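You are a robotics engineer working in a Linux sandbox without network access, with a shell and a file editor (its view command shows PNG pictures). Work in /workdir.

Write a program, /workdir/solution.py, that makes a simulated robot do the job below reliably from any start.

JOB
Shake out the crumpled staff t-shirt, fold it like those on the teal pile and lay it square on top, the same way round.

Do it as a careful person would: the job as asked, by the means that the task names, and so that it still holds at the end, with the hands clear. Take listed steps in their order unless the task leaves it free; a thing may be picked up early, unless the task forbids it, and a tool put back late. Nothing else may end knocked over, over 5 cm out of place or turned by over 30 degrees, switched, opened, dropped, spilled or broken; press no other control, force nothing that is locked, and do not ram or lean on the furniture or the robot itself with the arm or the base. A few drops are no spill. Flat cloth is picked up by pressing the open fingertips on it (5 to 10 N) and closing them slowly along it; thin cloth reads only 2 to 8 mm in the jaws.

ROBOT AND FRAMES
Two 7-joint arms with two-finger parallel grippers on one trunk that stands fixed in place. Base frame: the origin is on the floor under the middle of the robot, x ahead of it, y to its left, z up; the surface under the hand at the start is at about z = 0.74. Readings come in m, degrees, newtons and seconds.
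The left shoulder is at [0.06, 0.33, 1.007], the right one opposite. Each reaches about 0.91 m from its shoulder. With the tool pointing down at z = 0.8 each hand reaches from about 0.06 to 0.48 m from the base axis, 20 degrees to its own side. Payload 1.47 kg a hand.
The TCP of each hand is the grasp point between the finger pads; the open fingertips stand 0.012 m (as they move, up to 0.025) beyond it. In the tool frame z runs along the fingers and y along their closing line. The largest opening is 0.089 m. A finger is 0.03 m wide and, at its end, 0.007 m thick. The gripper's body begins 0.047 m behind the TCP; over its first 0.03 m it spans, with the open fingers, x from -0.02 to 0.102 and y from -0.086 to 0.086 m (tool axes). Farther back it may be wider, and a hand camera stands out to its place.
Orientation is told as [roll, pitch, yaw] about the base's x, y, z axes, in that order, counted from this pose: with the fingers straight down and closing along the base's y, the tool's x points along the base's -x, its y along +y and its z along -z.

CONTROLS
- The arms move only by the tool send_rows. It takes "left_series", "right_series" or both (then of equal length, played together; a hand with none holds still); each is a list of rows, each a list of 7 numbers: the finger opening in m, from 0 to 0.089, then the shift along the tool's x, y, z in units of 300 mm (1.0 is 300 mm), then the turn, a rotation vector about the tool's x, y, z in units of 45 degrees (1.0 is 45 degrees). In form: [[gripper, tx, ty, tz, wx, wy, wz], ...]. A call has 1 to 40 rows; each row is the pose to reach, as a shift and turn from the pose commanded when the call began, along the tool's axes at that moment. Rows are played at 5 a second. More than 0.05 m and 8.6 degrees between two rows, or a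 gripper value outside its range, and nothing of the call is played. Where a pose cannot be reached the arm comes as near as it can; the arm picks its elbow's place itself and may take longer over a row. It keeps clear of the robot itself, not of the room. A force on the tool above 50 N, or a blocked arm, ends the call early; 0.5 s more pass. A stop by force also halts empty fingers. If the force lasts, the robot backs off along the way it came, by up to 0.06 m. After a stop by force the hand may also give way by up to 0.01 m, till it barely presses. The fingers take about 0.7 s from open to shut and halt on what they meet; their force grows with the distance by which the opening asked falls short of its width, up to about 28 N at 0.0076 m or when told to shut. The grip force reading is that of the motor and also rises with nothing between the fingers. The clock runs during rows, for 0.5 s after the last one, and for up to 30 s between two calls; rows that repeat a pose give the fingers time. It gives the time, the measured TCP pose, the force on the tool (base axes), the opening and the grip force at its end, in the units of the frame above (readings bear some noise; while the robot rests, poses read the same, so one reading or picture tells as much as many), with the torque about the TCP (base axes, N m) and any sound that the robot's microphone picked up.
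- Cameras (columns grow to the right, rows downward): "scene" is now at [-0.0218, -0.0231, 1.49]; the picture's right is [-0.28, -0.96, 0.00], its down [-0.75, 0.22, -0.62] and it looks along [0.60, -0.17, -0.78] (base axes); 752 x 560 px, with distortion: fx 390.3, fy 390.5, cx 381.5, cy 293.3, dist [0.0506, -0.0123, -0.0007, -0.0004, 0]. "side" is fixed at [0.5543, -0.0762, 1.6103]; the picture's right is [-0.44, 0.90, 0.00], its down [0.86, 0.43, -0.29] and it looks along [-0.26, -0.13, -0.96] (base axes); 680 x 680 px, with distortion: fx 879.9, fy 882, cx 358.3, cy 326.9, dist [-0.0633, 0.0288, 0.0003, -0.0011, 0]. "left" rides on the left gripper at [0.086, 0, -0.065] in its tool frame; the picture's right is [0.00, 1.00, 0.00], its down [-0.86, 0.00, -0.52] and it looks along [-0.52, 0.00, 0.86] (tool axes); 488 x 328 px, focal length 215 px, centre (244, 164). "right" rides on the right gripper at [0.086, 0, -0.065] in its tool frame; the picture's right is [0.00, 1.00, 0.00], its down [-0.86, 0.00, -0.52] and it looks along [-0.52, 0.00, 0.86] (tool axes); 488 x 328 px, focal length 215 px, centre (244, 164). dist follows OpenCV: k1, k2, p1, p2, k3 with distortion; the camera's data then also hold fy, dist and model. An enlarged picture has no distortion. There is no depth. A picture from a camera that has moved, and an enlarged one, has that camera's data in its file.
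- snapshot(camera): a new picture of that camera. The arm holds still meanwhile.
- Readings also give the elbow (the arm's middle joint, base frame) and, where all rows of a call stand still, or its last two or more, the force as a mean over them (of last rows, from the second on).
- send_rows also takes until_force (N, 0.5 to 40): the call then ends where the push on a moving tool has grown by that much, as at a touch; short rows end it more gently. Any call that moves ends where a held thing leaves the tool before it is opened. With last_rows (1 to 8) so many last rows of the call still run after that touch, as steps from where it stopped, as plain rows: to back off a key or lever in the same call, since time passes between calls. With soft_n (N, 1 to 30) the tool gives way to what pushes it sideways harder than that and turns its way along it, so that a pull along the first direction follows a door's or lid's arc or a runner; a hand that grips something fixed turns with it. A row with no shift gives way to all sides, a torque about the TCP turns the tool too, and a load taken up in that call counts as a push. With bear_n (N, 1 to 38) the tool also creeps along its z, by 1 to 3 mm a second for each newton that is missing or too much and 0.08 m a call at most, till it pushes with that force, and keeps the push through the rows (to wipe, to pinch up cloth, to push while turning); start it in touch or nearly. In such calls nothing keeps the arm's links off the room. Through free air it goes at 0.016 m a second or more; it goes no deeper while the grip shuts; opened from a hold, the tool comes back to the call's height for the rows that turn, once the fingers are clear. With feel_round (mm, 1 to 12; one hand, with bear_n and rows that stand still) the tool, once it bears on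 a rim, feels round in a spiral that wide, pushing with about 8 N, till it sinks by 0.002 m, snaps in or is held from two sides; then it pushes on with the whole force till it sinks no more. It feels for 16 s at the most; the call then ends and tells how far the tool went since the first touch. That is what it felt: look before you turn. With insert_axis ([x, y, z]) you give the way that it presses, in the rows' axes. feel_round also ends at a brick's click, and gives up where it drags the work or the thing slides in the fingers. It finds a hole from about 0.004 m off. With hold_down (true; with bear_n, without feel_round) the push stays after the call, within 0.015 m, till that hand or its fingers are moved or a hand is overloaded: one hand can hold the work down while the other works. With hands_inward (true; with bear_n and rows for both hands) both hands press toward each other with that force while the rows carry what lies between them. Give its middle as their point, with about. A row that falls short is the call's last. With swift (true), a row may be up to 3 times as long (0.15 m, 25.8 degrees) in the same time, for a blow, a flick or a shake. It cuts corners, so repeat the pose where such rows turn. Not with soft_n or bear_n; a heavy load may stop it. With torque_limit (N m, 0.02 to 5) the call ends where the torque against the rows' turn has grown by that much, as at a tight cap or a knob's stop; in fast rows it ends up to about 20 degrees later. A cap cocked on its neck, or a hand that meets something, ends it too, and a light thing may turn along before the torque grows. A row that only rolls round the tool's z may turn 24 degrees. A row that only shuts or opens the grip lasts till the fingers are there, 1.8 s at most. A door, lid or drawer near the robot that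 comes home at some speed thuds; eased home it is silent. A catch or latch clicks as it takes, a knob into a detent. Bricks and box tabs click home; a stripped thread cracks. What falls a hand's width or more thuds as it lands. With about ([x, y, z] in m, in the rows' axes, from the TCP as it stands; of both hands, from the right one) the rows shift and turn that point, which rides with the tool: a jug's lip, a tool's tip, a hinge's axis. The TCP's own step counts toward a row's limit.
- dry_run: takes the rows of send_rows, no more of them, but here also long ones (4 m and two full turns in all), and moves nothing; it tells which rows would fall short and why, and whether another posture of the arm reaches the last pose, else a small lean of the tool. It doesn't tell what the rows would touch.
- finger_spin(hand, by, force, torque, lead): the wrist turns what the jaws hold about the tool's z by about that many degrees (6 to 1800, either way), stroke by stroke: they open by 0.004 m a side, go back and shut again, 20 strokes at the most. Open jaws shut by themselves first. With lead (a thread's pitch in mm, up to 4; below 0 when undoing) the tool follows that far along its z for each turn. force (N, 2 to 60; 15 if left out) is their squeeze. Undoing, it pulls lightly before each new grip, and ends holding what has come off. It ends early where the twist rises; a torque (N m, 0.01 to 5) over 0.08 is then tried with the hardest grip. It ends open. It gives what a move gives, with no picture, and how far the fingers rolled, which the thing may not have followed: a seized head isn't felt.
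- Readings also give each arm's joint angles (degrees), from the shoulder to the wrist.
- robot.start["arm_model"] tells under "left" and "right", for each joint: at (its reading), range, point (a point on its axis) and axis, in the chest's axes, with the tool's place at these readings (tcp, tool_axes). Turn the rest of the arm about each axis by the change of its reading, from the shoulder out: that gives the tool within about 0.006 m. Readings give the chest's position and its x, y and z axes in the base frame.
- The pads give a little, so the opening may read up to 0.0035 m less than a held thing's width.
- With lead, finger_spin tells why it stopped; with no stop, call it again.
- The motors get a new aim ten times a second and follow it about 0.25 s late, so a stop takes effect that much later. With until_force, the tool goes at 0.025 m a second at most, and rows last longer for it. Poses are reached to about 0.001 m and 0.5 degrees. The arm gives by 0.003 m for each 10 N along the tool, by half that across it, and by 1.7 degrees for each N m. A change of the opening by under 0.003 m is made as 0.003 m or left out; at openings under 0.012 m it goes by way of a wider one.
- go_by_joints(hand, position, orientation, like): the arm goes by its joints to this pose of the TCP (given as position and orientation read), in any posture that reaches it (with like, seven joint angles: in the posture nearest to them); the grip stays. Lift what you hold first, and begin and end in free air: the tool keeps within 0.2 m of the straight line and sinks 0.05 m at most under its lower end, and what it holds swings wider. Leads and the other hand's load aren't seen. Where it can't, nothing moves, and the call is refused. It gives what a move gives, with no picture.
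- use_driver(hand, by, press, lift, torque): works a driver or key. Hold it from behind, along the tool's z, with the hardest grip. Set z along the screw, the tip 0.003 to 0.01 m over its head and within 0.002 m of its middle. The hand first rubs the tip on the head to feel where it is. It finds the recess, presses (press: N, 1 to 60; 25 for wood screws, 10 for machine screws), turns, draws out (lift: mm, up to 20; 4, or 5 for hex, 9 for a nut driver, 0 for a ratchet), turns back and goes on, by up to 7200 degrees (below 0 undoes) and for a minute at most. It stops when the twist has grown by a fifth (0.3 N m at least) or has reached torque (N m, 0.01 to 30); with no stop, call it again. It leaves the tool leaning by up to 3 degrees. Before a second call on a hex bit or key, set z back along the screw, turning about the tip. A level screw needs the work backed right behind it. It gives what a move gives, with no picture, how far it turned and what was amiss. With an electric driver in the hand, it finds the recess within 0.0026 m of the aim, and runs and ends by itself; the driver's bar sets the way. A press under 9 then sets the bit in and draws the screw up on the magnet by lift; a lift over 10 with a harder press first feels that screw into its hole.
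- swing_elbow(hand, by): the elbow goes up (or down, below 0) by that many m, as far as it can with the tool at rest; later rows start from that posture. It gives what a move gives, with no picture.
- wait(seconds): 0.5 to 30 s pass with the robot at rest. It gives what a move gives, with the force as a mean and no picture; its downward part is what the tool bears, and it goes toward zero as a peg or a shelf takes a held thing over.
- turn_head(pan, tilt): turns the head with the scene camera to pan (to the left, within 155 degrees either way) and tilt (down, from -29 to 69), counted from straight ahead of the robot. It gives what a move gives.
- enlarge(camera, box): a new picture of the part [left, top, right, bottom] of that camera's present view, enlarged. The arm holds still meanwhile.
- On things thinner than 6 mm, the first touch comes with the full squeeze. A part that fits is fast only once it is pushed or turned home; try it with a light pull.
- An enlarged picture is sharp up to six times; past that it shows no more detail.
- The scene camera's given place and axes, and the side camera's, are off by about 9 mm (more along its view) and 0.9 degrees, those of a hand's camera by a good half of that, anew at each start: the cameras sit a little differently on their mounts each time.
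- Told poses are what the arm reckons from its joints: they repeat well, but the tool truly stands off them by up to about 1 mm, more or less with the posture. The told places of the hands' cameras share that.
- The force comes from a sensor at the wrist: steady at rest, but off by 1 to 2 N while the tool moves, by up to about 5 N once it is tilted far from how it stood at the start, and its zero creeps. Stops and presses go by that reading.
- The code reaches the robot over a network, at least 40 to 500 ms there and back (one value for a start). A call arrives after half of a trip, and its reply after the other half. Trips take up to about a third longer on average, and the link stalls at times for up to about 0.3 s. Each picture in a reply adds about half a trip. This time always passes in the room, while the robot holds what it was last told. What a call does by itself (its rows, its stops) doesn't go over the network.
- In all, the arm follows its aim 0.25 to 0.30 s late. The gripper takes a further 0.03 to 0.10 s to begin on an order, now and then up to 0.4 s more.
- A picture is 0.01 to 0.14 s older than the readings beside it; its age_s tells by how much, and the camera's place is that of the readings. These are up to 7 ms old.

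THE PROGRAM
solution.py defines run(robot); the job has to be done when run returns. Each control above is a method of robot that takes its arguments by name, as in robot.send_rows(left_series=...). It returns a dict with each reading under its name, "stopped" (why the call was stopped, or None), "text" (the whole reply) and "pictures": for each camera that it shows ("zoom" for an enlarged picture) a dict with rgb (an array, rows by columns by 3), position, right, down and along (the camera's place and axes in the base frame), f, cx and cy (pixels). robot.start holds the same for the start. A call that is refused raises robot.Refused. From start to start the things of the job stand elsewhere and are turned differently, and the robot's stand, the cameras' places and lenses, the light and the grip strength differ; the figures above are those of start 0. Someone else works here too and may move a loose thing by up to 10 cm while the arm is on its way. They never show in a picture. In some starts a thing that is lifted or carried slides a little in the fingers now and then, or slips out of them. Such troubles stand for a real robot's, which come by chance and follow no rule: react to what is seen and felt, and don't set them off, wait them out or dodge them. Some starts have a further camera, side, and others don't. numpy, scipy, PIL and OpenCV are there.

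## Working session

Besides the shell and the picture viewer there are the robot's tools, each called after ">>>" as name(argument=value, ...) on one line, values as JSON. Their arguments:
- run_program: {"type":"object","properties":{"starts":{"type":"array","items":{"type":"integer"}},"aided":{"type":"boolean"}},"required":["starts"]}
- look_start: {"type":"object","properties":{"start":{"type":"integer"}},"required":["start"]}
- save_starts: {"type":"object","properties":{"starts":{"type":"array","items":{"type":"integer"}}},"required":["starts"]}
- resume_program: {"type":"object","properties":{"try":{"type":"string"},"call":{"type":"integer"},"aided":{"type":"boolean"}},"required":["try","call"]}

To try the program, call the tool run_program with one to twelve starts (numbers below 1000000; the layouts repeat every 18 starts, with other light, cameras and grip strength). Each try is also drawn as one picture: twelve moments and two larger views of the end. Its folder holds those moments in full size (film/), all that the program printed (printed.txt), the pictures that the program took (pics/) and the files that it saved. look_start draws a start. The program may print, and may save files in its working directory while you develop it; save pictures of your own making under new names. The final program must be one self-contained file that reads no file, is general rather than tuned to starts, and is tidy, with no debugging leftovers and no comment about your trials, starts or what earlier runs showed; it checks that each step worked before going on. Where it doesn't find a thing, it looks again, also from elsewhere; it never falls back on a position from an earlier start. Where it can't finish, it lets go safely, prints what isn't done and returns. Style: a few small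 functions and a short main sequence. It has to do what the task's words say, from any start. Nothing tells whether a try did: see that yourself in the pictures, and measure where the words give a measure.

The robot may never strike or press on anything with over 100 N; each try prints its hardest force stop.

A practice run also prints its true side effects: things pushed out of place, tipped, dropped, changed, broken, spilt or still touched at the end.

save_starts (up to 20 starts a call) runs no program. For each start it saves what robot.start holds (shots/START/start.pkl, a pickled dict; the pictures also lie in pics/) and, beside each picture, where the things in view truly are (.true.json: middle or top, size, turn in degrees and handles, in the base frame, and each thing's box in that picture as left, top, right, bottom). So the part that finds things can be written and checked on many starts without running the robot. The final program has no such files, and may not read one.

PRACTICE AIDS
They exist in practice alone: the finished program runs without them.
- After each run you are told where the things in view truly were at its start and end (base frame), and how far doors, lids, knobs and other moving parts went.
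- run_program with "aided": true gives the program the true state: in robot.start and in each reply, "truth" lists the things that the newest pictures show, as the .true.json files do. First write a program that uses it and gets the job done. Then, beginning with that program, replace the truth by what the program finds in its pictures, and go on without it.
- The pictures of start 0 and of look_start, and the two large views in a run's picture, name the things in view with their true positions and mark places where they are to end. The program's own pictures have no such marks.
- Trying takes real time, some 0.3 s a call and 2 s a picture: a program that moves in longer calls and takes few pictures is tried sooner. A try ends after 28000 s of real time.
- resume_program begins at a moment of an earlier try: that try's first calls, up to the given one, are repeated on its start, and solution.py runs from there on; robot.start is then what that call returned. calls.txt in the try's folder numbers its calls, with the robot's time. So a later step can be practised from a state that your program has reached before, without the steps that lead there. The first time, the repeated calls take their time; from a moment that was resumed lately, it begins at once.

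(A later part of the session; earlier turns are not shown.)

View /workdir/dev/starts0.png

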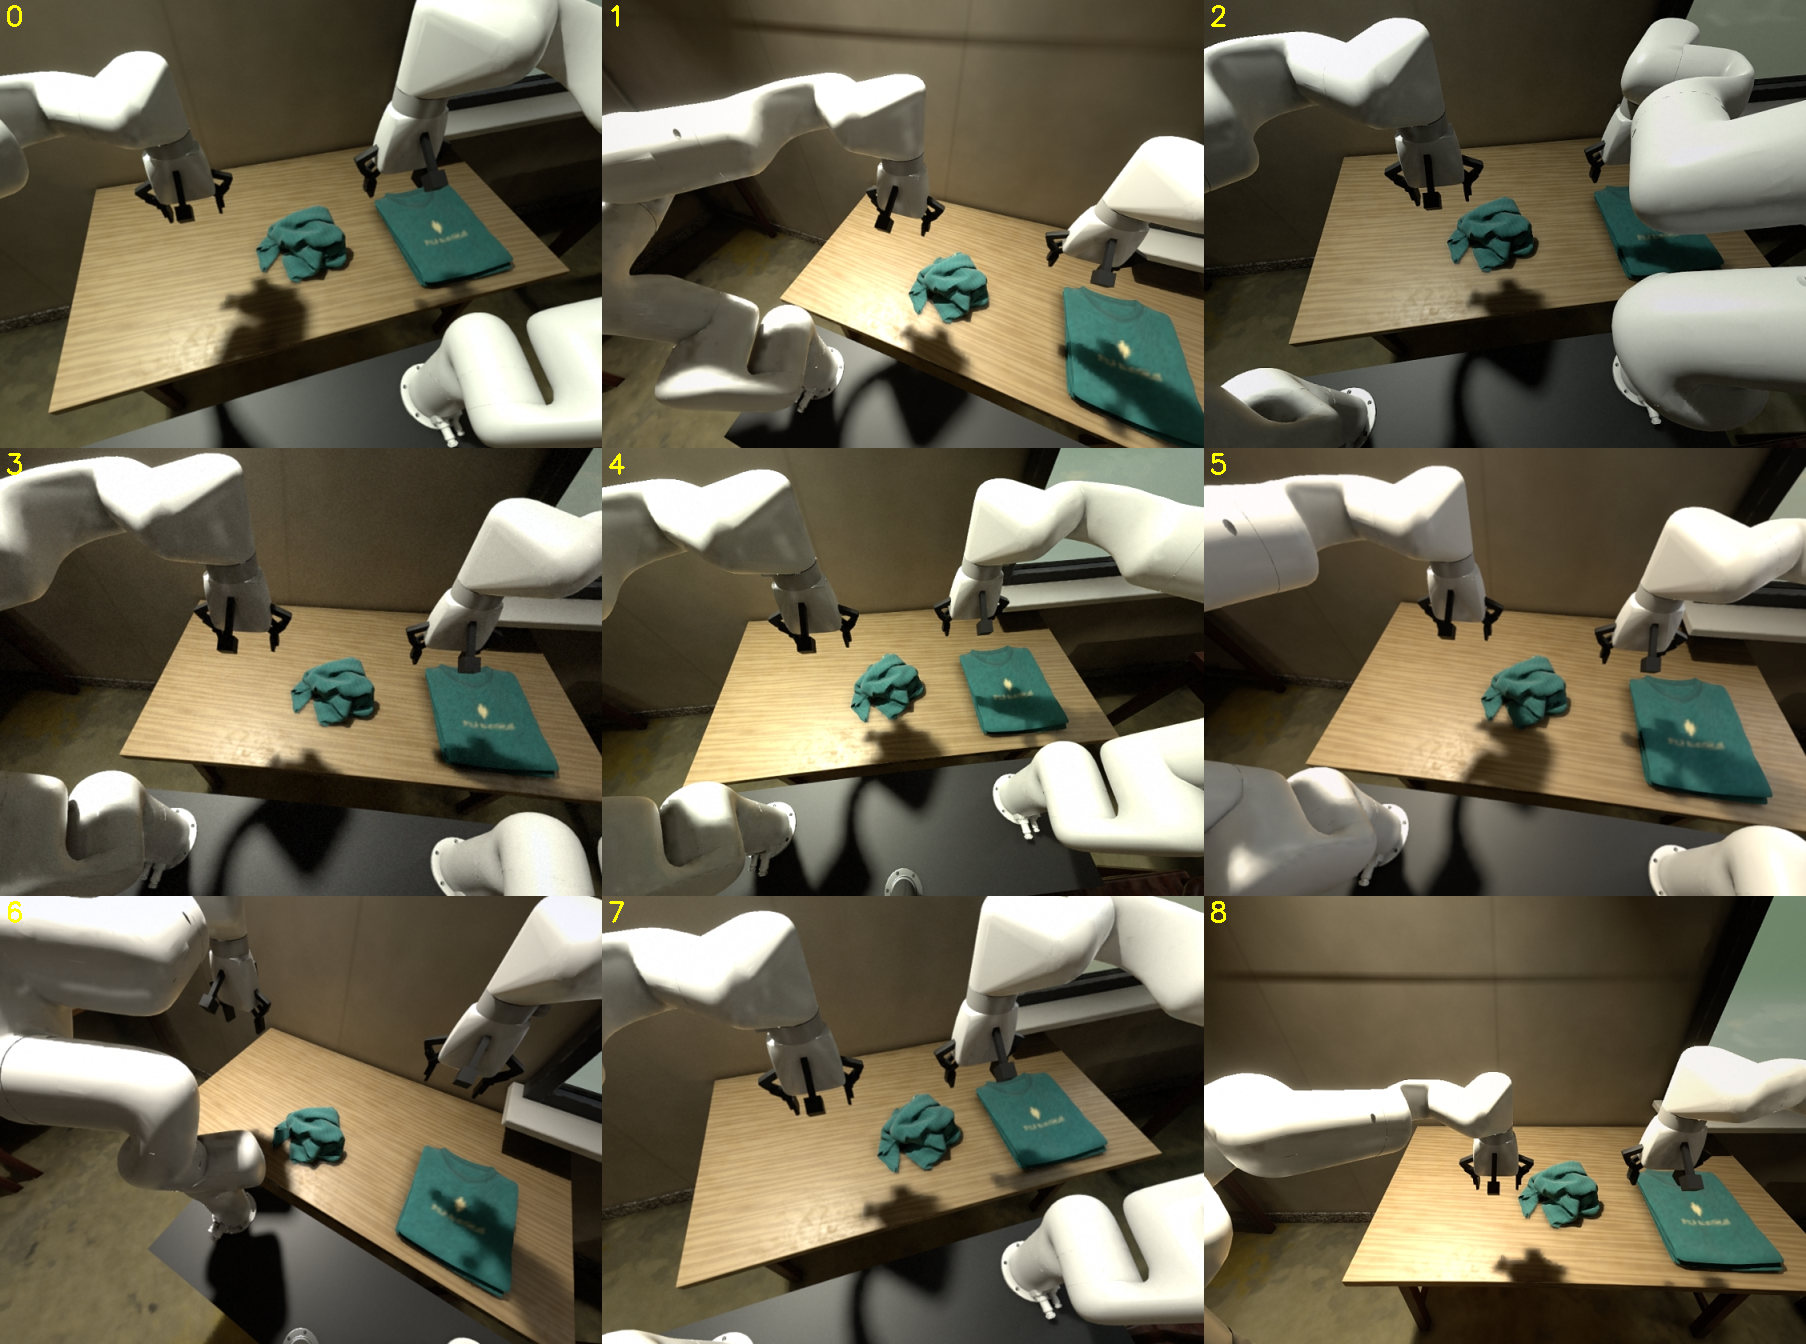

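View /workdir/dev/starts1.png

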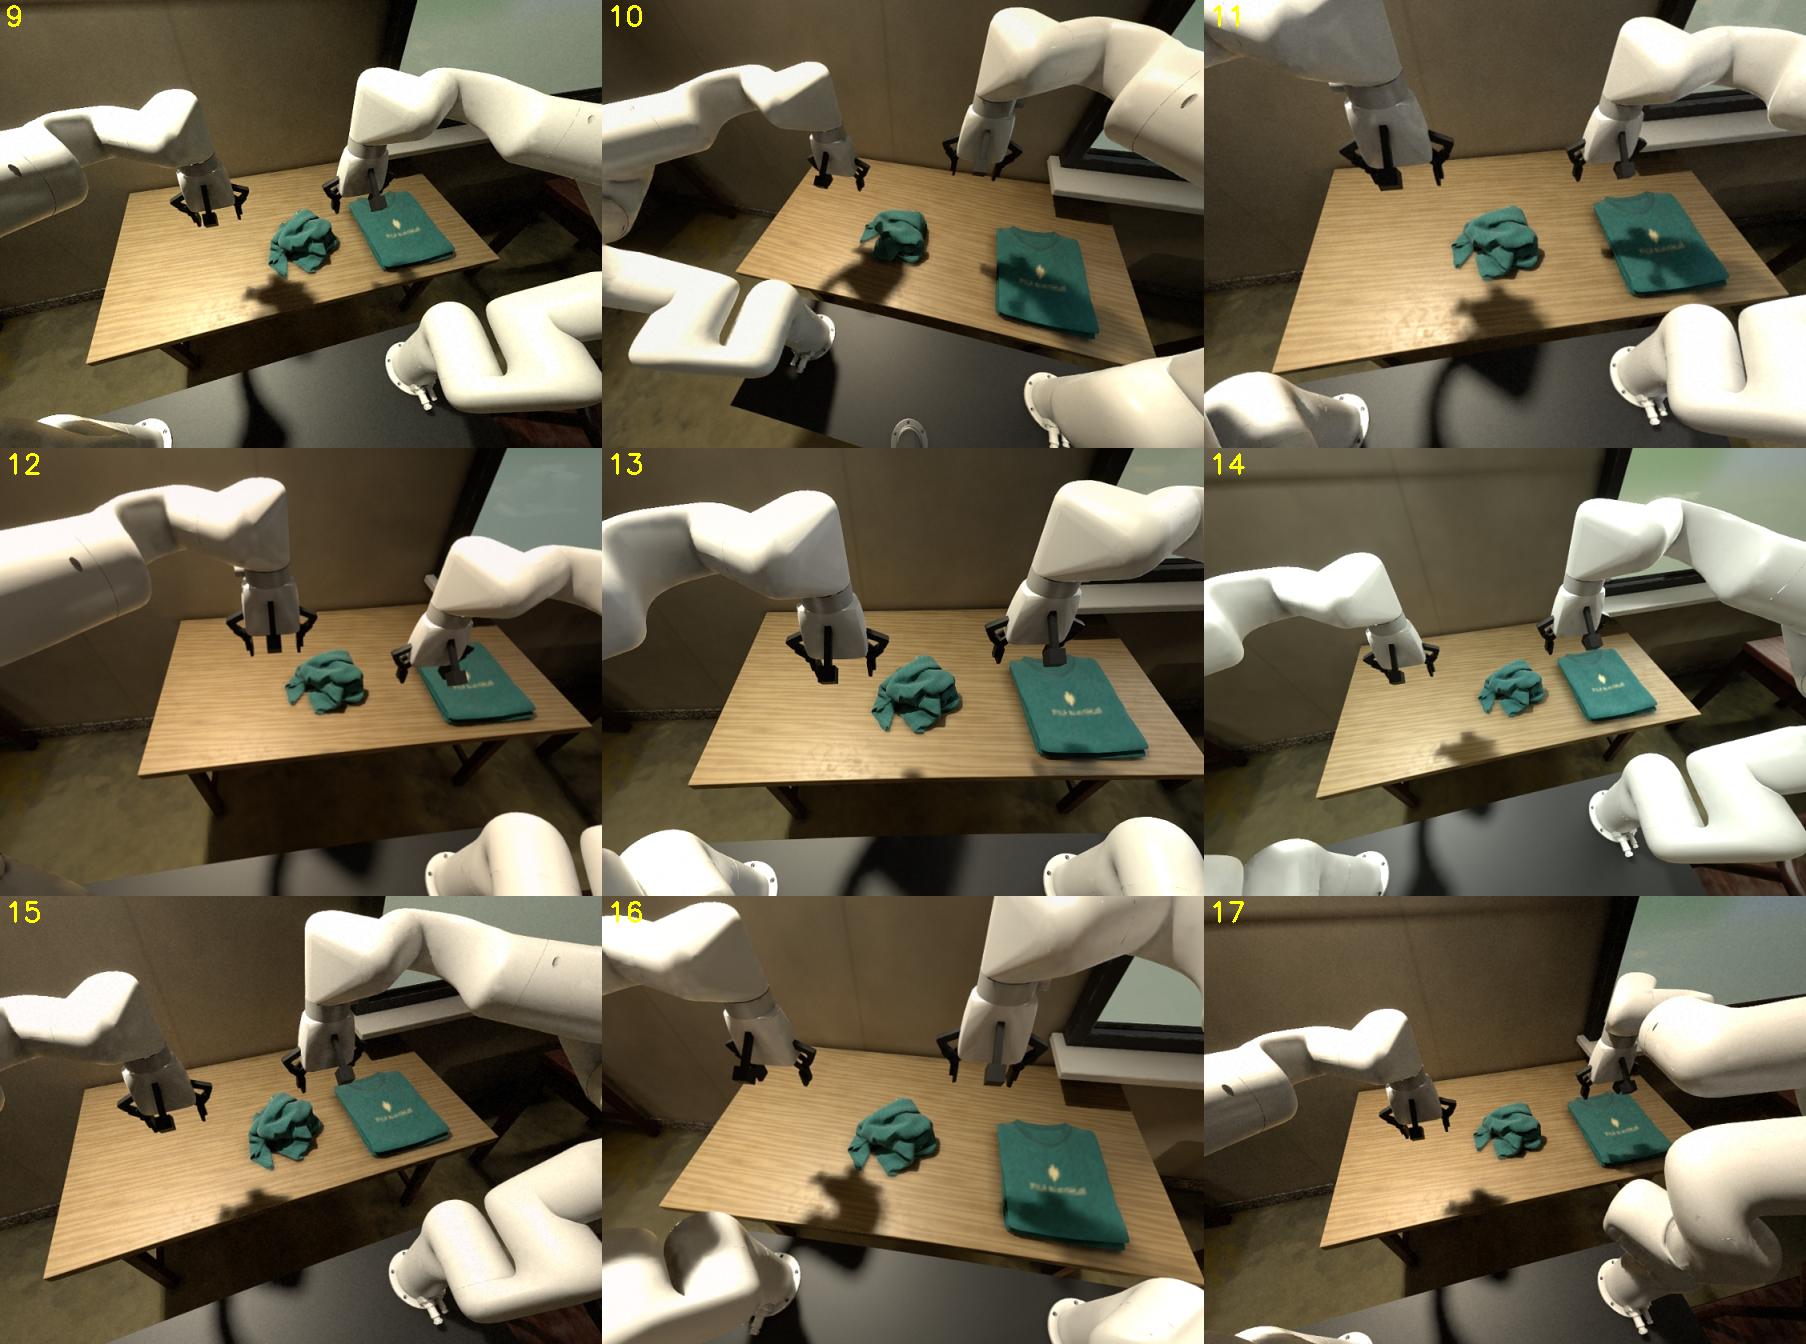

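```bash
cd /workdir; cat > dev/geo.py <<'E'
import numpy as np, cv2, pickle, json
def project(pic, P):
    P=np.asarray(P,float); d=P-np.asarray(pic['position'])
    z=d@np.asarray(pic['along']); x=d@np.asarray(pic['right'])/z; y=d@np.asarray(pic['down'])/z
    if pic.get('dist') is not None:
        k1,k2,p1,p2,k3=pic['dist']; r2=x*x+y*y; k=1+k1*r2+k2*r2*r2+k3*r2**3
        x,y=x*k+2*p1*x*y+p2*(r2+2*x*x), y*k+p1*(r2+2*y*y)+2*p2*x*y
    u=pic['f']*x+pic['cx']; v=pic.get('fy',pic['f'])*y+pic['cy']
    bad=z<0.02
    return np.stack([np.where(bad,-1e4,u),np.where(bad,-1e4,v)],-1)
def topview(pic,z=0.74,x0=0.1,x1=1.2,y0=-1.0,y1=0.9,res=0.002):
    xs=np.arange(x1,x0,-res); ys=np.arange(y1,y0,-res)
    X,Y=np.meshgrid(xs,ys,indexing='ij')
    uv=project(pic,np.stack([X,Y,np.full_like(X,z)],-1)).astype(np.float32)
    return cv2.remap(np.ascontiguousarray(pic['rgb']),uv[...,0],uv[...,1],cv2.INTER_LINEAR)
def grid(im,x1=1.2,y1=0.9,res=0.002,step=0.1):
    im=im.copy(); H,W=im.shape[:2]
    for x in np.arange(np.floor(x1/step)*step,x1-H*res,-step):
        r=int(round((x1-x)/res)); cv2.line(im,(0,r),(8,r),(255,255,0),1); cv2.putText(im,f'{x:.1f}',(10,r+4),0,0.4,(255,255,0),1)
        for y in np.arange(np.floor(y1/step)*step,y1-W*res,-step):
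            c=int(round((y1-y)/res)); cv2.circle(im,(c,r),1,(255,0,0),-1)
    for y in np.arange(np.floor(y1/step)*step,y1-W*res,-step):
        c=int(round((y1-y)/res)); cv2.putText(im,f'{y:.1f}',(c-12,12),0,0.4,(255,255,0),1)
    return im
def load(path):
    d=json.load(open(path.replace('.png','.json')))
    d['rgb']=cv2.imread(path)[:,:,::-1].copy()
    return d
E
python3 -c "
import sys; sys.path.insert(0,'dev')
from geo import *
ims=[]
for s in (0,6,12,5):
    d=pickle.load(open(f'shots/{s}/start.pkl','rb'))
    ims.append(grid(topview(d['pictures']['scene'])))
print({k:(v if k!='rgb' else v.shape) for k,v in d['pictures']['scene'].items()})
cv2.imwrite('dev/top.png',np.vstack([np.hstack(ims[:2]),np.hstack(ims[2:])])[:,:,::-1])
"; which gcc g++ cc clang; python3 -c "import numba" ; python3 -c "import torch"; python3 -c "import matplotlib"; python3 -c "import mujoco"; python3 -V
```

```text
{'position': array([-0.0216,  0.0094,  1.4869]), 'right': array([ 0.1157, -0.9933,  0.    ]), 'down': array([-0.8011, -0.0933, -0.5913]), 'along': array([ 0.5873,  0.0684, -0.8065]), 'f': 342.6, 'cx': 381.5, 'cy': 293.3, 'fy': 342.8, 'dist': array([ 0.0506, -0.0123, -0.0007, -0.0004,  0.    ]), 'model': 'radial', 'age_s': 0.093, 'rgb': (560, 752, 3)}
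Python 3.13.15which: no gcc in (/usr/local/sbin:/usr/local/bin:/usr/sbin:/usr/bin:/sbin:/bin)
which: no g++ in (/usr/local/sbin:/usr/local/bin:/usr/sbin:/usr/bin:/sbin:/bin)
which: no cc in (/usr/local/sbin:/usr/local/bin:/usr/sbin:/usr/bin:/sbin:/bin)
which: no clang in (/usr/local/sbin:/usr/local/bin:/usr/sbin:/usr/bin:/sbin:/bin)
Traceback (most recent call last):
  File "<string>", line 1, in <module>
    import numba
ModuleNotFoundError: No module named 'numba'
Traceback (most recent call last):
  File "<string>", line 1, in <module>
    import torch
ModuleNotFoundError: No module named 'torch'
Traceback (most recent call last):
  File "<string>", line 1, in <module>
    import matplotlib
ModuleNotFoundError: No module named 'matplotlib'
```

View /workdir/dev/top.png

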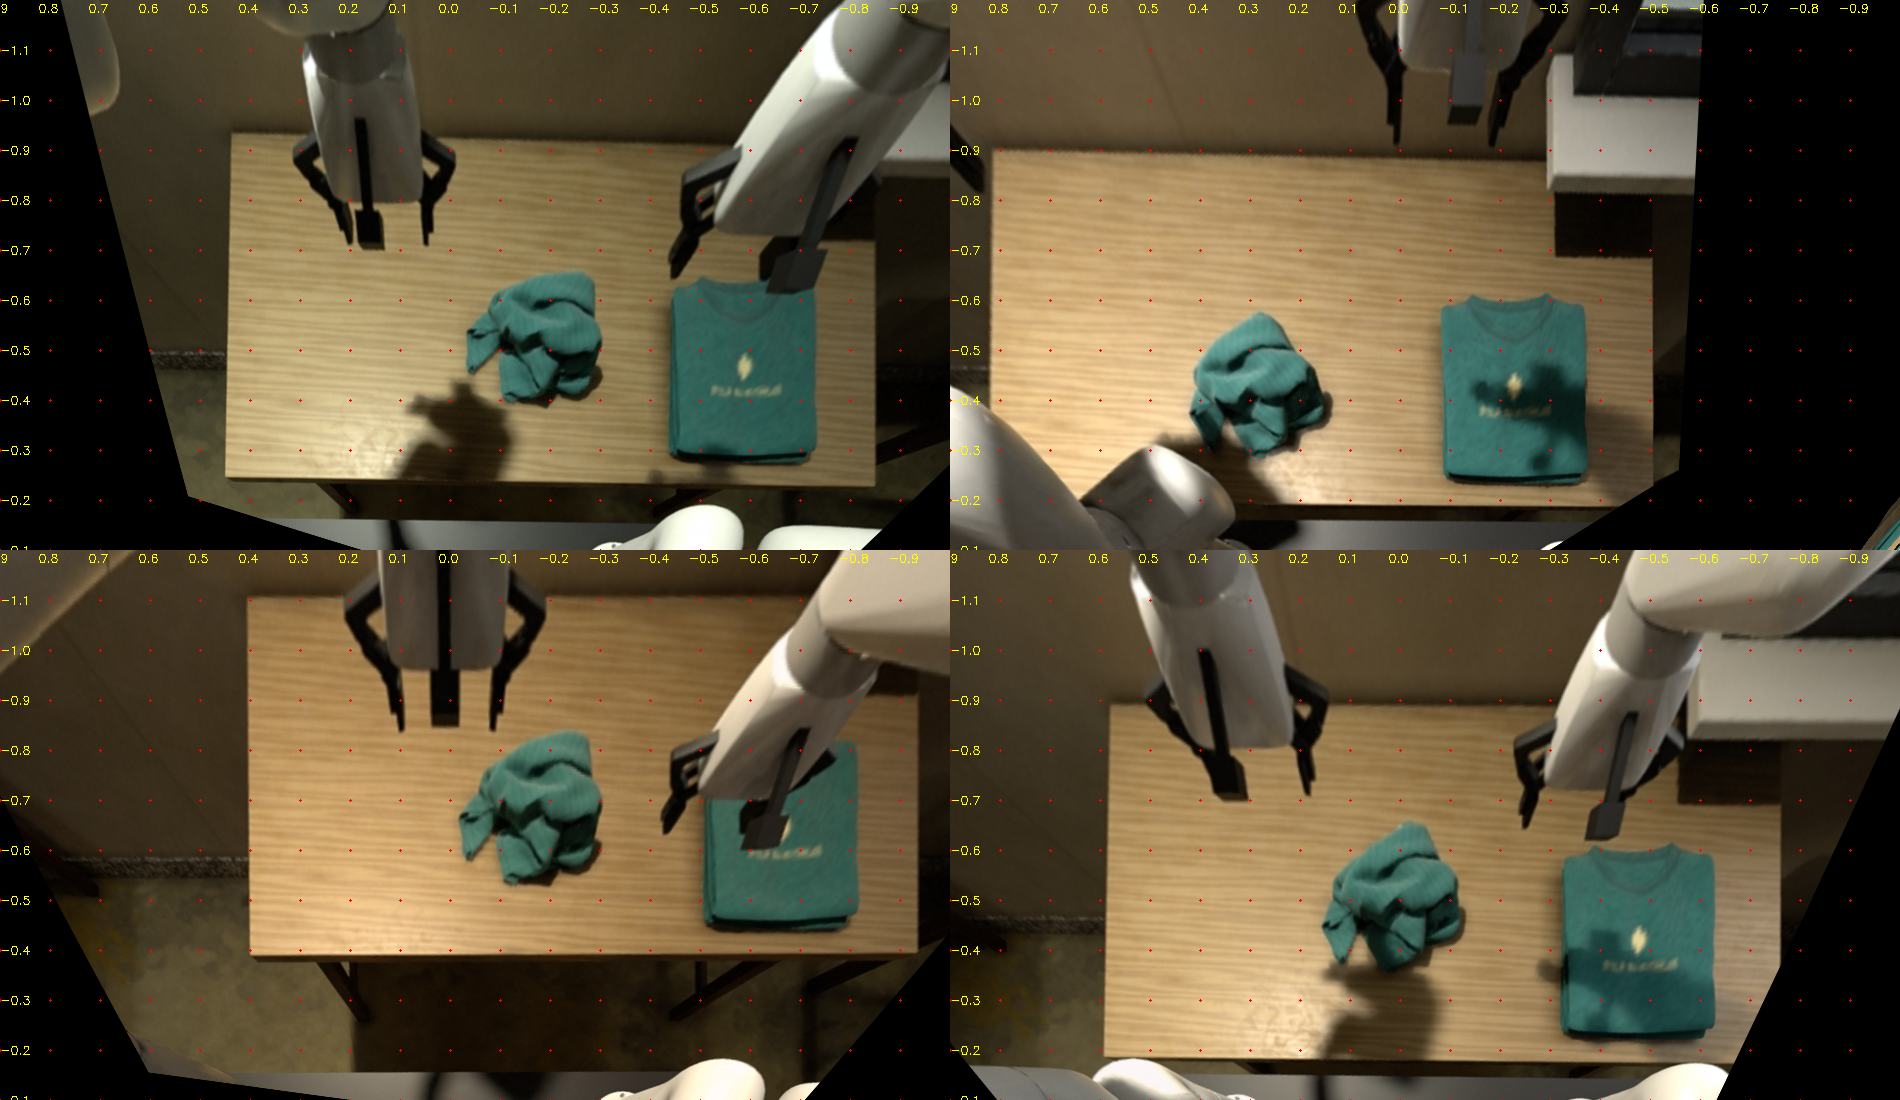

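>>> look_start(start=12)

```text
clock: 0.0
left_position: [0.4627, 0.0031, 1.0948]
left_orientation: [0.0, 0.0, 0.0]
left_force: [0.0, 0.0, 0.0]
left_moment: [0.0, 0.0, 0.0]
left_opening: 0.0888
left_grasp_force: 0.0
left_joint angles: [25.3, 8.8, 15.4, 85.6, -2.3, 85.9, -139.3]
left_elbow: [0.14, 0.2769, 1.2889]
right_position: [0.4169, -0.3185, 1.02]
right_orientation: [0.0, 0.0, 0.0]
right_force: [0.0, 0.0, 0.0]
right_moment: [0.0, 0.0, 0.0]
right_opening: 0.0888
right_grasp_force: 0.1
right_joint angles: [65.0, -39.9, -48.5, 129.4, -29.1, 80.9, -150.8]
right_elbow: [0.027, -0.4929, 1.254]
chest position: [0.0001, -0.0, 1.0069]
chest axes: [[1.0, -0.0002, 0.0], [0.0002, 1.0, 0.0], [0.0, 0.0, 1.0]]
head pan, tilt: [-6.7, 47.5]
pictures: runs/002_start12/pics/000_scene.png, runs/002_start12/pics/000_right.png, runs/002_start12/pics/000_left.png, runs/002_start12/pics/000_side.png
```

```bash
cd /workdir; cat > dev/lib0.py <<'E'
import time, pickle
import numpy as np, cv2
from scipy.spatial.transform import Rotation as Rot, Slerp
R0=np.diag([-1.,1.,-1.])
OPEN=0.089
def ori(roll=0,pitch=0,yaw=0): return Rot.from_euler('xyz',[roll,pitch,yaw],degrees=True).as_matrix()@R0
def euler(R): return Rot.from_matrix(R@R0.T).as_euler('xyz',degrees=True)
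class Rig:
    def __init__(s,robot):
        s.robot=robot; s.r=robot.start; s.n=0
        s.grip={h:(OPEN if s.r[h+'_opening']>0.08 else (0.0 if s.r[h+'_opening']<0.025 else s.r[h+'_opening'])) for h in ('left','right')}
        s.t=time.time(); s.pics={}
    def call(s,name,**kw):
        r=getattr(s.robot,name)(**kw); s.n+=1
        if 'left_position' in r: s.r=r
        if r.get('pictures'): s.pics.update(r['pictures'])
        if r.get('truth'): s.truth=r['truth']
        t=time.time()
        q=s.r
        print(s.n,name,'clk',q.get('clock'),'real %.1f'%(t-s.t),'stop',r.get('stopped'),*[f"| {h[0]} {q[h+'_position']} {q[h+'_orientation']} F{q[h+'_force']} o{q[h+'_opening']}" for h in ('left','right')],list(r.get('pictures') or []),flush=True)
        s.t=t
        return r
    def pos(s,h): return np.array(s.r[h+'_position'])
    def rot(s,h): return ori(*s.r[h+'_orientation'])
    def play(s,paths,**kw):
        n=max(len(p) for p in paths.values()); r=None
        for i in range(0,n,40):
            a={}
            for h,path in paths.items():
                path=(path+[path[-1]]*n)[:n][i:i+40]
                p0,Q=s.pos(h),s.rot(h)
                a[h+'_series']=[[float(g),*(Q.T@(p-p0)/0.3).tolist(),*(Rot.from_matrix(Q.T@R).as_rotvec()/(np.pi/4)).tolist()] for p,R,g in path]
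                s.grip[h]=path[-1][2]
            r=s.call('send_rows',**a,**kw)
            if r['stopped']: break
        return r
    def move(s,step=0.045,turn=8,hold=0,kw={},**goals):
        """goals: hand=[(p,R,g),...] waypoints, same count for each hand"""
        goals={h:(g if isinstance(g,list) else [g]) for h,g in goals.items()}
        cur={h:(s.pos(h),s.rot(h),s.grip[h]) for h in goals}; paths={h:[] for h in goals}
        for k in range(len(next(iter(goals.values())))):
            nxt={h:tuple(c if v is None else v for v,c in zip(goals[h][k],cur[h])) for h in goals}
            n=1
            for h in goals:
                n=max(n,int(np.ceil(np.linalg.norm(np.array(nxt[h][0])-cur[h][0])/step)),int(np.ceil(np.degrees(Rot.from_matrix(cur[h][1].T@nxt[h][1]).magnitude())/turn)))
            for h in goals:
                (p,R,g),(p1,R1,g1)=cur[h],nxt[h]; p1=np.array(p1,float); w=Rot.from_matrix(R.T@R1).as_rotvec()
                for t in np.arange(1,n+1)/n: paths[h].append((p+(p1-p)*t,R@Rot.from_rotvec(w*t).as_matrix(),g+(g1-g)*t))
                cur[h]=(p1,R1,g1)
        for h in goals: paths[h]+=[paths[h][-1]]*hold
        return s.play(paths,**kw)
E
cat > dev/mk.sh <<'E'
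#!/bin/bash
cat /workdir/dev/lib0.py $1 > /workdir/solution.py
E
chmod +x dev/mk.sh
cat > dev/e1.py <<'E'
def run(robot):
    g=Rig(robot)
    T=robot.start['truth']; print(T)
    c=np.array([t for t in (T['things'] if isinstance(T,dict) else T) if 'staff' in t['name']][0]['centre'])
    r=g.move(left=([0.3,0.5,1.1],ori(),None),right=([0.3,-0.5,1.1],ori(),None))
    print(r['text']); print(r.keys())
    r=g.call('snapshot',camera='scene'); print(r['text'],r.keys())
    r=g.call('enlarge',camera='scene',box=[300,220,500,380]); print(r['text'],{k:(v if k!='rgb' else v.shape) for k,v in r['pictures']['zoom'].items()})
    g.move(right=[([c[0],c[1],1.0],ori(),None),([c[0],c[1],0.87],ori(),None)])
    g.move(right=([c[0],c[1],0.80],ori(),None),step=0.02)
    g.move(right=(None,None,0.0),hold=3)
    g.move(right=([c[0],c[1],1.1],None,None))
    g.call('snapshot',camera='scene')
    g.move(right=([0.5,0.0,1.5],ori(0,-90,30),None))
    g.call('turn_head',pan=0,tilt=30)
    r=g.call('snapshot',camera='scene'); print(r.get('truth'))
    g.call('wait',seconds=2)
E
dev/mk.sh dev/e1.py
```

```text
(no output)
```

>>> run_program(starts=[5], aided=true)

```text
start 5: the program ran to its end; ended at 21 s after 12 calls; force stops 0; side effects: staff shirt is still touched; picture: runs/003_start5/film.png
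truly, at the start (base frame, m): teal staff t-shirt middle [0.495, 0.028, 0.782], its own corners (two of the hem, then the upper outer ends) [[0.47, 0.086, 0.742], [0.404, 0.037, 0.741], [0.528, -0.036, 0.741], [0.401, 0.15, 0.741]], the middle of its top edge [0.522, 0.031, 0.748], 13% lying open; folded teal t-shirt middle [0.425, -0.424, 0.769], turned -89.0 degrees; folded teal t-shirt middle [0.431, -0.432, 0.749], turned -91.0 degrees
truly, at the end (base frame, m): teal staff t-shirt middle [0.565, 0.027, 1.41], its own corners (two of the hem, then the upper outer ends) [[0.572, 0.067, 1.413], [0.557, -0.035, 1.219], [0.635, 0.016, 1.218], [0.55, 0.107, 1.305]], the middle of its top edge [0.614, 0.056, 1.333], 9% lying open
1, 0.0, -0.1] F[-0.1, 0.3, -0.1] o0.0888 | r [0.3, -0.5001, 1.0997] [0.1, -0.1, 0.0] F[-0.3, -0.1, -0.3] o0.0888 ['zoom']
3.52 times; it has an f, cx and cy of its own {'position': array([-0.0216,  0.0094,  1.4869]), 'right': array([ 0.1159, -0.9933,  0.    ]), 'down': array([-0.801 , -0.0935, -0.5913]), 'along': array([ 0.5873,  0.0685, -0.8065]), 'f': 1204.9, 'cx': 311.5, 'cy': 256.7, 'age_s': 0.095, 'rgb': (561, 752, 3)}
4 send_rows clk 6.5 real 4.7 stop None | l [0.2995, 0.5001, 1.0999] [0.0, 0.0, -0.1] F[0.0, 0.0, -0.2] o0.0888 | r [0.4948, 0.0274, 0.8697] [-0.1, 0.0, -0.1] F[0.1, -0.1, 0.4] o0.0888 []
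5 send_rows clk 7.9 real 11.3 stop None | l [0.2995, 0.5003, 1.0998] [0.0, 0.1, -0.1] F[0.0, 0.1, -0.2] o0.0888 | r [0.4951, 0.0278, 0.7999] [0.0, 0.0, 0.0] F[-0.4, 0.0, 2.1] o0.0888 []
6 send_rows clk 11.2 real 33.5 stop None | l [0.2995, 0.5003, 1.0998] [0.0, 0.1, -0.1] F[-0.1, 0.0, -0.1] o0.0888 | r [0.4939, 0.0282, 0.8003] [0.1, -0.1, -0.2] F[-0.4, -0.2, 2.5] o0.0152 []
7 send_rows clk 13.4 real 26.1 stop None | l [0.2995, 0.5002, 1.0998] [0.0, 0.1, -0.1] F[-0.2, 0.2, -0.1] o0.0888 | r [0.4965, 0.0287, 1.0991] [0.1, -0.1, -0.2] F[-0.9, -0.1, -1.4] o0.0148 []
8 snapshot clk 13.4 real 2.8 stop None | l [0.2995, 0.5002, 1.0998] [0.0, 0.1, -0.1] F[-0.2, 0.2, -0.1] o0.0888 | r [0.4965, 0.0287, 1.0991] [0.1, -0.1, -0.2] F[-0.9, -0.1, -1.4] o0.0148 ['scene']
9 send_rows clk 16.7 real 37.2 stop None | l [0.2996, 0.5003, 1.0998] [0.0, 0.1, -0.1] F[0.3, -0.1, -0.3] o0.0888 | r [0.5016, 0.0013, 1.4995] [-14.8, -89.4, 45.0] F[-2.5, -1.5, -4.7] o0.014 []
10 turn_head clk 18.1 real 15.6 stop None | l [0.2995, 0.5003, 1.0998] [0.0, 0.1, -0.1] F[0.3, 0.0, -0.2] o0.0888 | r [0.5018, 0.0009, 1.4994] [-29.9, -89.6, 60.4] F[-2.6, -1.4, -4.7] o0.014 []
11 snapshot clk 18.1 real 2.2 stop None | l [0.2995, 0.5003, 1.0998] [0.0, 0.1, -0.1] F[0.3, 0.0, -0.2] o0.0888 | r [0.5018, 0.0009, 1.4994] [-29.9, -89.6, 60.4] F[-2.6, -1.4, -4.7] o0.014 ['scene']
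[{'name': 'teal staff t-shirt', 'centre': [0.565, 0.027, 1.41], 'corners': [[0.675, 0.1, 1.286], [0.527, 0.138, 1.351], [0.478, -0.014, 1.446], [0.591, -0.079, 1.31]], 'top_z': 1.549, 'own_corners': [[0.572, 0.067, 1.413], [0.557, -0.035, 1.219], [0.634, 0.017, 1.218], [0.55, 0.107, 1.306]], 'lies_open': 0.09, 'neck': [0.614, 0.057, 1.333]}]
12 wait clk 20.8 real 29.1 stop None | l [0.2995, 0.5003, 1.0998] [0.0, 0.1, -0.1] F[0.2, 0.0, -0.2] o0.0888 | r [0.5018, 0.001, 1.4994] [-31.0, -89.6, 61.5] F[-2.6, -1.4, -4.9] o0.014 []
```

View /workdir/runs/003_start5/film.png

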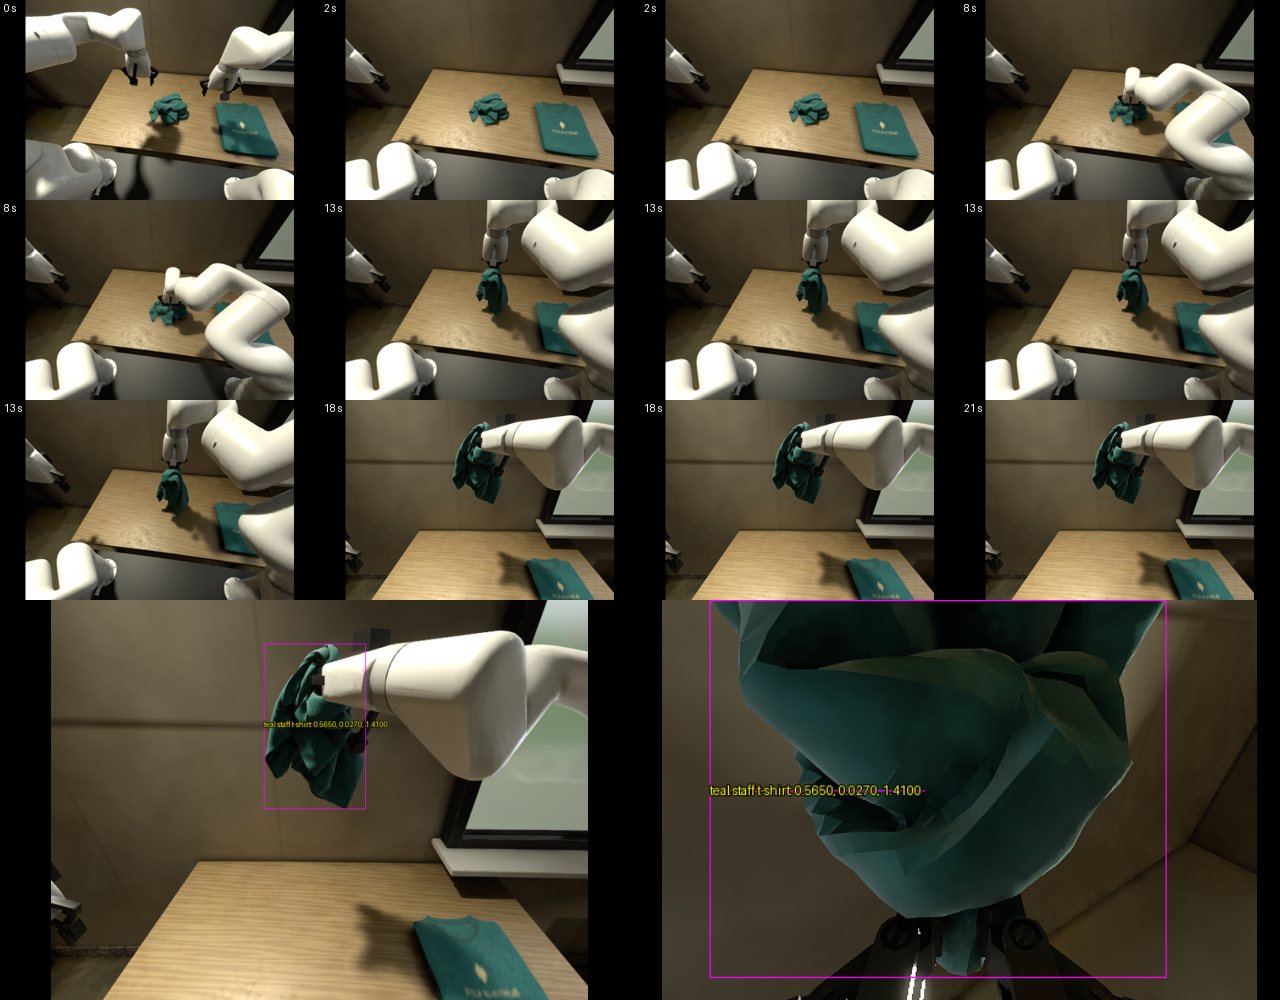

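```bash
cd /workdir; ls -R runs/003_start5; head -c 3500 runs/003_start5/printed.txt; cat runs/003_start5/calls.txt | cut -c1-200
```

```text
runs/003_start5:
calls.txt
film
film.png
pics
printed.txt
solution.py

runs/003_start5/film:
00_0s.png
01_2s.png
02_2s.png
03_8s.png
04_8s.png
05_13s.png
06_13s.png
07_13s.png
08_13s.png
09_18s.png
10_18s.png
11_21s.png

runs/003_start5/pics:
000_left.json
000_left.png
000_right.json
000_right.png
000_scene.json
000_scene.png
000_side.json
000_side.png
002_scene.json
002_scene.png
003_zoom.json
003_zoom.png
010_scene.json
010_scene.png
013_scene.json
013_scene.png
[{'name': 'teal staff t-shirt', 'centre': [0.495, 0.028, 0.782], 'corners': [[0.623, 0.014, 0.751], [0.448, 0.172, 0.748], [0.38, 0.136, 0.747], [0.443, -0.092, 0.763]], 'top_z': 0.869, 'own_corners': [[0.47, 0.086, 0.742], [0.404, 0.037, 0.741], [0.528, -0.036, 0.741], [0.401, 0.15, 0.741]], 'lies_open': 0.13, 'neck': [0.522, 0.031, 0.748]}, {'name': 'folded teal t-shirt', 'centre': [0.425, -0.424, 0.769], 'size': [0.286, 0.372, 0.02], 'yaw': -89.0, 'tilt': 0, 'foot_top_z': [0.76, 0.779]}, {'name': 'folded teal t-shirt', 'centre': [0.431, -0.432, 0.749], 'size': [0.286, 0.372, 0.02], 'yaw': -91.0, 'tilt': 0, 'foot_top_z': [0.736, 0.762]}]
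1 send_rows clk 2.4 real 1.7 stop None | l [0.2992, 0.5008, 1.0999] [-0.1, 0.0, -0.1] F[-0.1, 0.3, -0.1] o0.0888 | r [0.3, -0.5001, 1.0997] [0.1, -0.1, 0.0] F[-0.3, -0.1, -0.3] o0.0888 []
clock: 2.4
left_position: [0.2992, 0.5008, 1.0999]
left_orientation: [-0.1, 0.0, -0.1]
left_force: [-0.1, 0.3, -0.1]
left_moment: [-0.06, -0.01, -0.01]
left_opening: 0.0888
left_grasp_force: 0.1
left_joint angles: [50.1, -65.4, -40.4, 122.1, -39.2, 111.5, -166.1]
left_elbow: [-0.0741, 0.5428, 1.1648]
right_position: [0.3, -0.5001, 1.0997]
right_orientation: [0.1, -0.1, 0.0]
right_force: [-0.3, -0.1, -0.3]
right_moment: [0.0, -0.06, 0.0]
right_opening: 0.0888
right_grasp_force: 0.1
right_joint angles: [53.1, -67.6, -40.2, 121.8, -40.6, 113.4, -163.6]
right_elbow: [-0.0669, -0.5548, 1.156]
left joints allow a turn about the tool's z of: [50.0, -360.0]
right joints allow a turn about the tool's z of: [360.0, -50.0]
chest position: [-0.0002, -0.0001, 1.0071]
chest axes: [[1.0, -0.0001, 0.0], [0.0001, 1.0, 0.0], [0.0, 0.0, 1.0]]
head pan, tilt: [6.7, 53.8]
dict_keys(['stopped', 'text', 'clock', 'left_position', 'left_orientation', 'left_force', 'left_moment', 'left_opening', 'left_grasp_force', 'left_joint angles', 'left_elbow', 'right_position', 'right_orientation', 'right_force', 'right_moment', 'right_opening', 'right_grasp_force', 'right_joint angles', 'right_elbow', "left joints allow a turn about the tool's z of", "right joints allow a turn about the tool's z of", 'chest position', 'chest axes', 'head pan, tilt', 'truth', 'pictures'])
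2 snapshot clk 2.4 real 1.2 stop None | l [0.2992, 0.5008, 1.0999] [-0.1, 0.0, -0.1] F[-0.1, 0.3, -0.1] o0.0888 | r [0.3, -0.5001, 1.0997] [0.1, -0.1, 0.0] F[-0.3, -0.1, -0.3] o0.0888 ['scene']
taken dict_keys(['stopped', 'text', 'taken', 'truth', 'pictures'])
3 enlarge clk 2.4 real 0.9 stop None | l [0.2992, 0.5008, 1.0999] [-0.1, 0.0, -0.1] F[-0.1, 0.3, -0.1] o0.0888 | r [0.3, -0.5001, 1.0997] [0.1, -0.1, 0.0] F[-0.3, -0.1, -0.3] o0.0888 ['zoom']
3.52 times; it has an f, cx and cy of its own {'position': array([-0.0216,  0.0094,  1.4869]), 'right': array([ 0.1159, -0.9933,  0.    ]), 'down': array([-0.801 , -0.0935, -0.5913]), 'along': array([ 0.5873,  0.0685, -0.8065]), 'f': 1204.9, 'cx': 311.5, 'cy': 256.7, 'age_s': 0.095, 'rgb': (561, 752, 3)}
4 send_rows clk 6.5 real 4.7 stop None | l [0.2995, 0.5001, 1.0999] [0.0, 0.0, -0.1] F[0.0, 0.0, -0.2] o0.0888 | r [0.4948, 0.0274, 0.8697] [-0.1, 0.0, -0.1] F[0.1, -0.1, 0.4] o0.0888 []
5 send_rows clk 7.9 real 11.3 stop None | l [0.2995, 0.5003, 1.0998] [0.0, 0.1, -0.1] F[0.0, 0.1, -0.2] o0.0888 | r [0.4951, 0.0278, 0.7999] [0.0, 0.0, 0.0] F[-0.4, 0.0, 2.1] o0.0888 []
6 send_rows clk 11.2 real 33.5 stop None | l [0.2995, 0.5003, 1.0998] [0.0, 0.1, -0.1] F[-0.1, 0.0, -0.1] o0.0888 | r [0.4939, 0.0282, 0.8003] [0.1, -0.1, -0.2] F[-0.4, -0.2,1 2.4 s send_rows
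2 2.5 s snapshot
3 2.6 s enlarge
4 6.5 s send_rows
5 7.9 s send_rows
6 11.2 s send_rows
7 13.4 s send_rows
8 13.4 s snapshot
9 16.7 s send_rows
10 18.1 s turn_head
11 18.1 s snapshot
12 20.8 s wait
```

```bash
cd /workdir; cat >> dev/lib0.py <<'E'
SH={'left':np.array([0.06,0.33,1.007]),'right':np.array([0.06,-0.33,1.007])}
def tilted(h,p,tilt,yaw):
    """tool with the given yaw, tipped outward (away from the shoulder) by tilt degrees"""
    d=np.array(p[:2])-SH[h][:2]; d/=np.linalg.norm(d)
    return Rot.from_rotvec(np.radians(tilt)*np.array([d[1],-d[0],0])).as_matrix()@ori(0,0,yaw)
def shirt(T): return [t for t in T if 'staff' in t['name']][0]
def roll_round(g):
    paths={}
    for h,sg in (('left',1),('right',-1)):
        p=g.pos(h); paths[h]=[(p,ori(0,0,sg*a),g.grip[h]) for a in np.linspace(0,180,9)[1:]]
    g.play(paths)
E
cat > dev/e2.py <<'E'
def run(robot):
    g=Rig(robot); print('T0',time.time())
    S=shirt(robot.start['truth']); c=np.array(S['centre'])
    var={0.028:0,-0.049:1,-0.032:2,0.263:3}[S['centre'][1]]
    g.move(left=([0.35,0.4,1.1],ori(),None),right=([0.35,-0.4,1.1],ori(),None))
    roll_round(g)
    print(g.r['text'])
    if var==3:
        P=[t for t in robot.start['truth'] if 'folded' in t['name']][0]['centre']
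        g.call('turn_head',pan=0,tilt=55)
        g.move(right=[([P[0],P[1]-0.19,0.9],ori(0,0,180),0.0),([P[0],P[1]-0.19,0.78],None,None)])
        g.move(right=([P[0],P[1]-0.19,0.74],None,None),kw=dict(until_force=4))
        z=g.pos('right')[2]+0.005
        g.move(right=([P[0],P[1]-0.19,z],None,None))
        g.move(right=([P[0],P[1]-0.08,z],None,None),step=0.015,kw=dict(until_force=12))
        g.move(right=[([P[0],P[1]-0.2,z],None,None),([0.35,-0.5,1.0],None,None)])
        print(g.call('snapshot',camera='scene')['truth'])
        print('T1',time.time()); return
    tip=np.array(S['own_corners'][3]); d=(c-tip)[:2]; d/=np.linalg.norm(d)
    if var==2:
        p=np.array([c[0],c[1]-0.02]); yaw=180
        g.move(left=[([*p,0.95],ori(0,0,yaw),0.05),([*p,0.845],None,None)])
        g.move(left=([*p,0.84],None,0.0),step=0.001,hold=2)
    else:
        p=tip[:2]+np.array([0.02,0.0]); yaw=180
        g.move(left=[([*p,0.9],ori(0,0,yaw),0.05)]); g.call('snapshot',camera='left')
        g.move(left=([*p,0.775],None,None))
        g.move(left=([*p,0.75],None,None),kw=dict(until_force=5))
        q=g.pos('left')
        g.play({'left':[(q,g.rot('left'),o) for o in (0.04,0.03,0.02,0.01,0.0,0.0)]},bear_n=6)
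    top=[0.48,0.08,1.68]
    g.move(left=[([*p,1.0],None,None),([0.5,0.1,1.3],tilted('left',top,60,150),None),(top,tilted('left',top,120,150),None)])
    g.call('turn_head',pan=8,tilt=25)
    print(g.call('snapshot',camera='scene')['truth'])
    p,R=g.pos('left'),g.rot('left')
    if var==0: seq=[np.array([0,0,-0.14]),np.array([0,0,0])]*4
    elif var==1: seq=[np.array([0,-0.07,-0.03]),np.array([0,0.07,-0.03])]*4+[np.zeros(3)]
    else: seq=[np.array([0,0,-0.14]),np.array([0,0,-0.28]),np.array([0,0,-0.14]),np.zeros(3)]*2
    g.play({'left':[(p+d,R,0.0) for d in seq+[np.zeros(3)]*3]},swift=True)
    print(g.call('snapshot',camera='scene')['truth'])
    g.call('enlarge',camera='scene',box=[200,100,560,370])
    g.call('enlarge',camera='scene',box=[200,290,560,560])
    print('T1',time.time())
E
dev/mk.sh dev/e2.py
```

```text
(no output)
```

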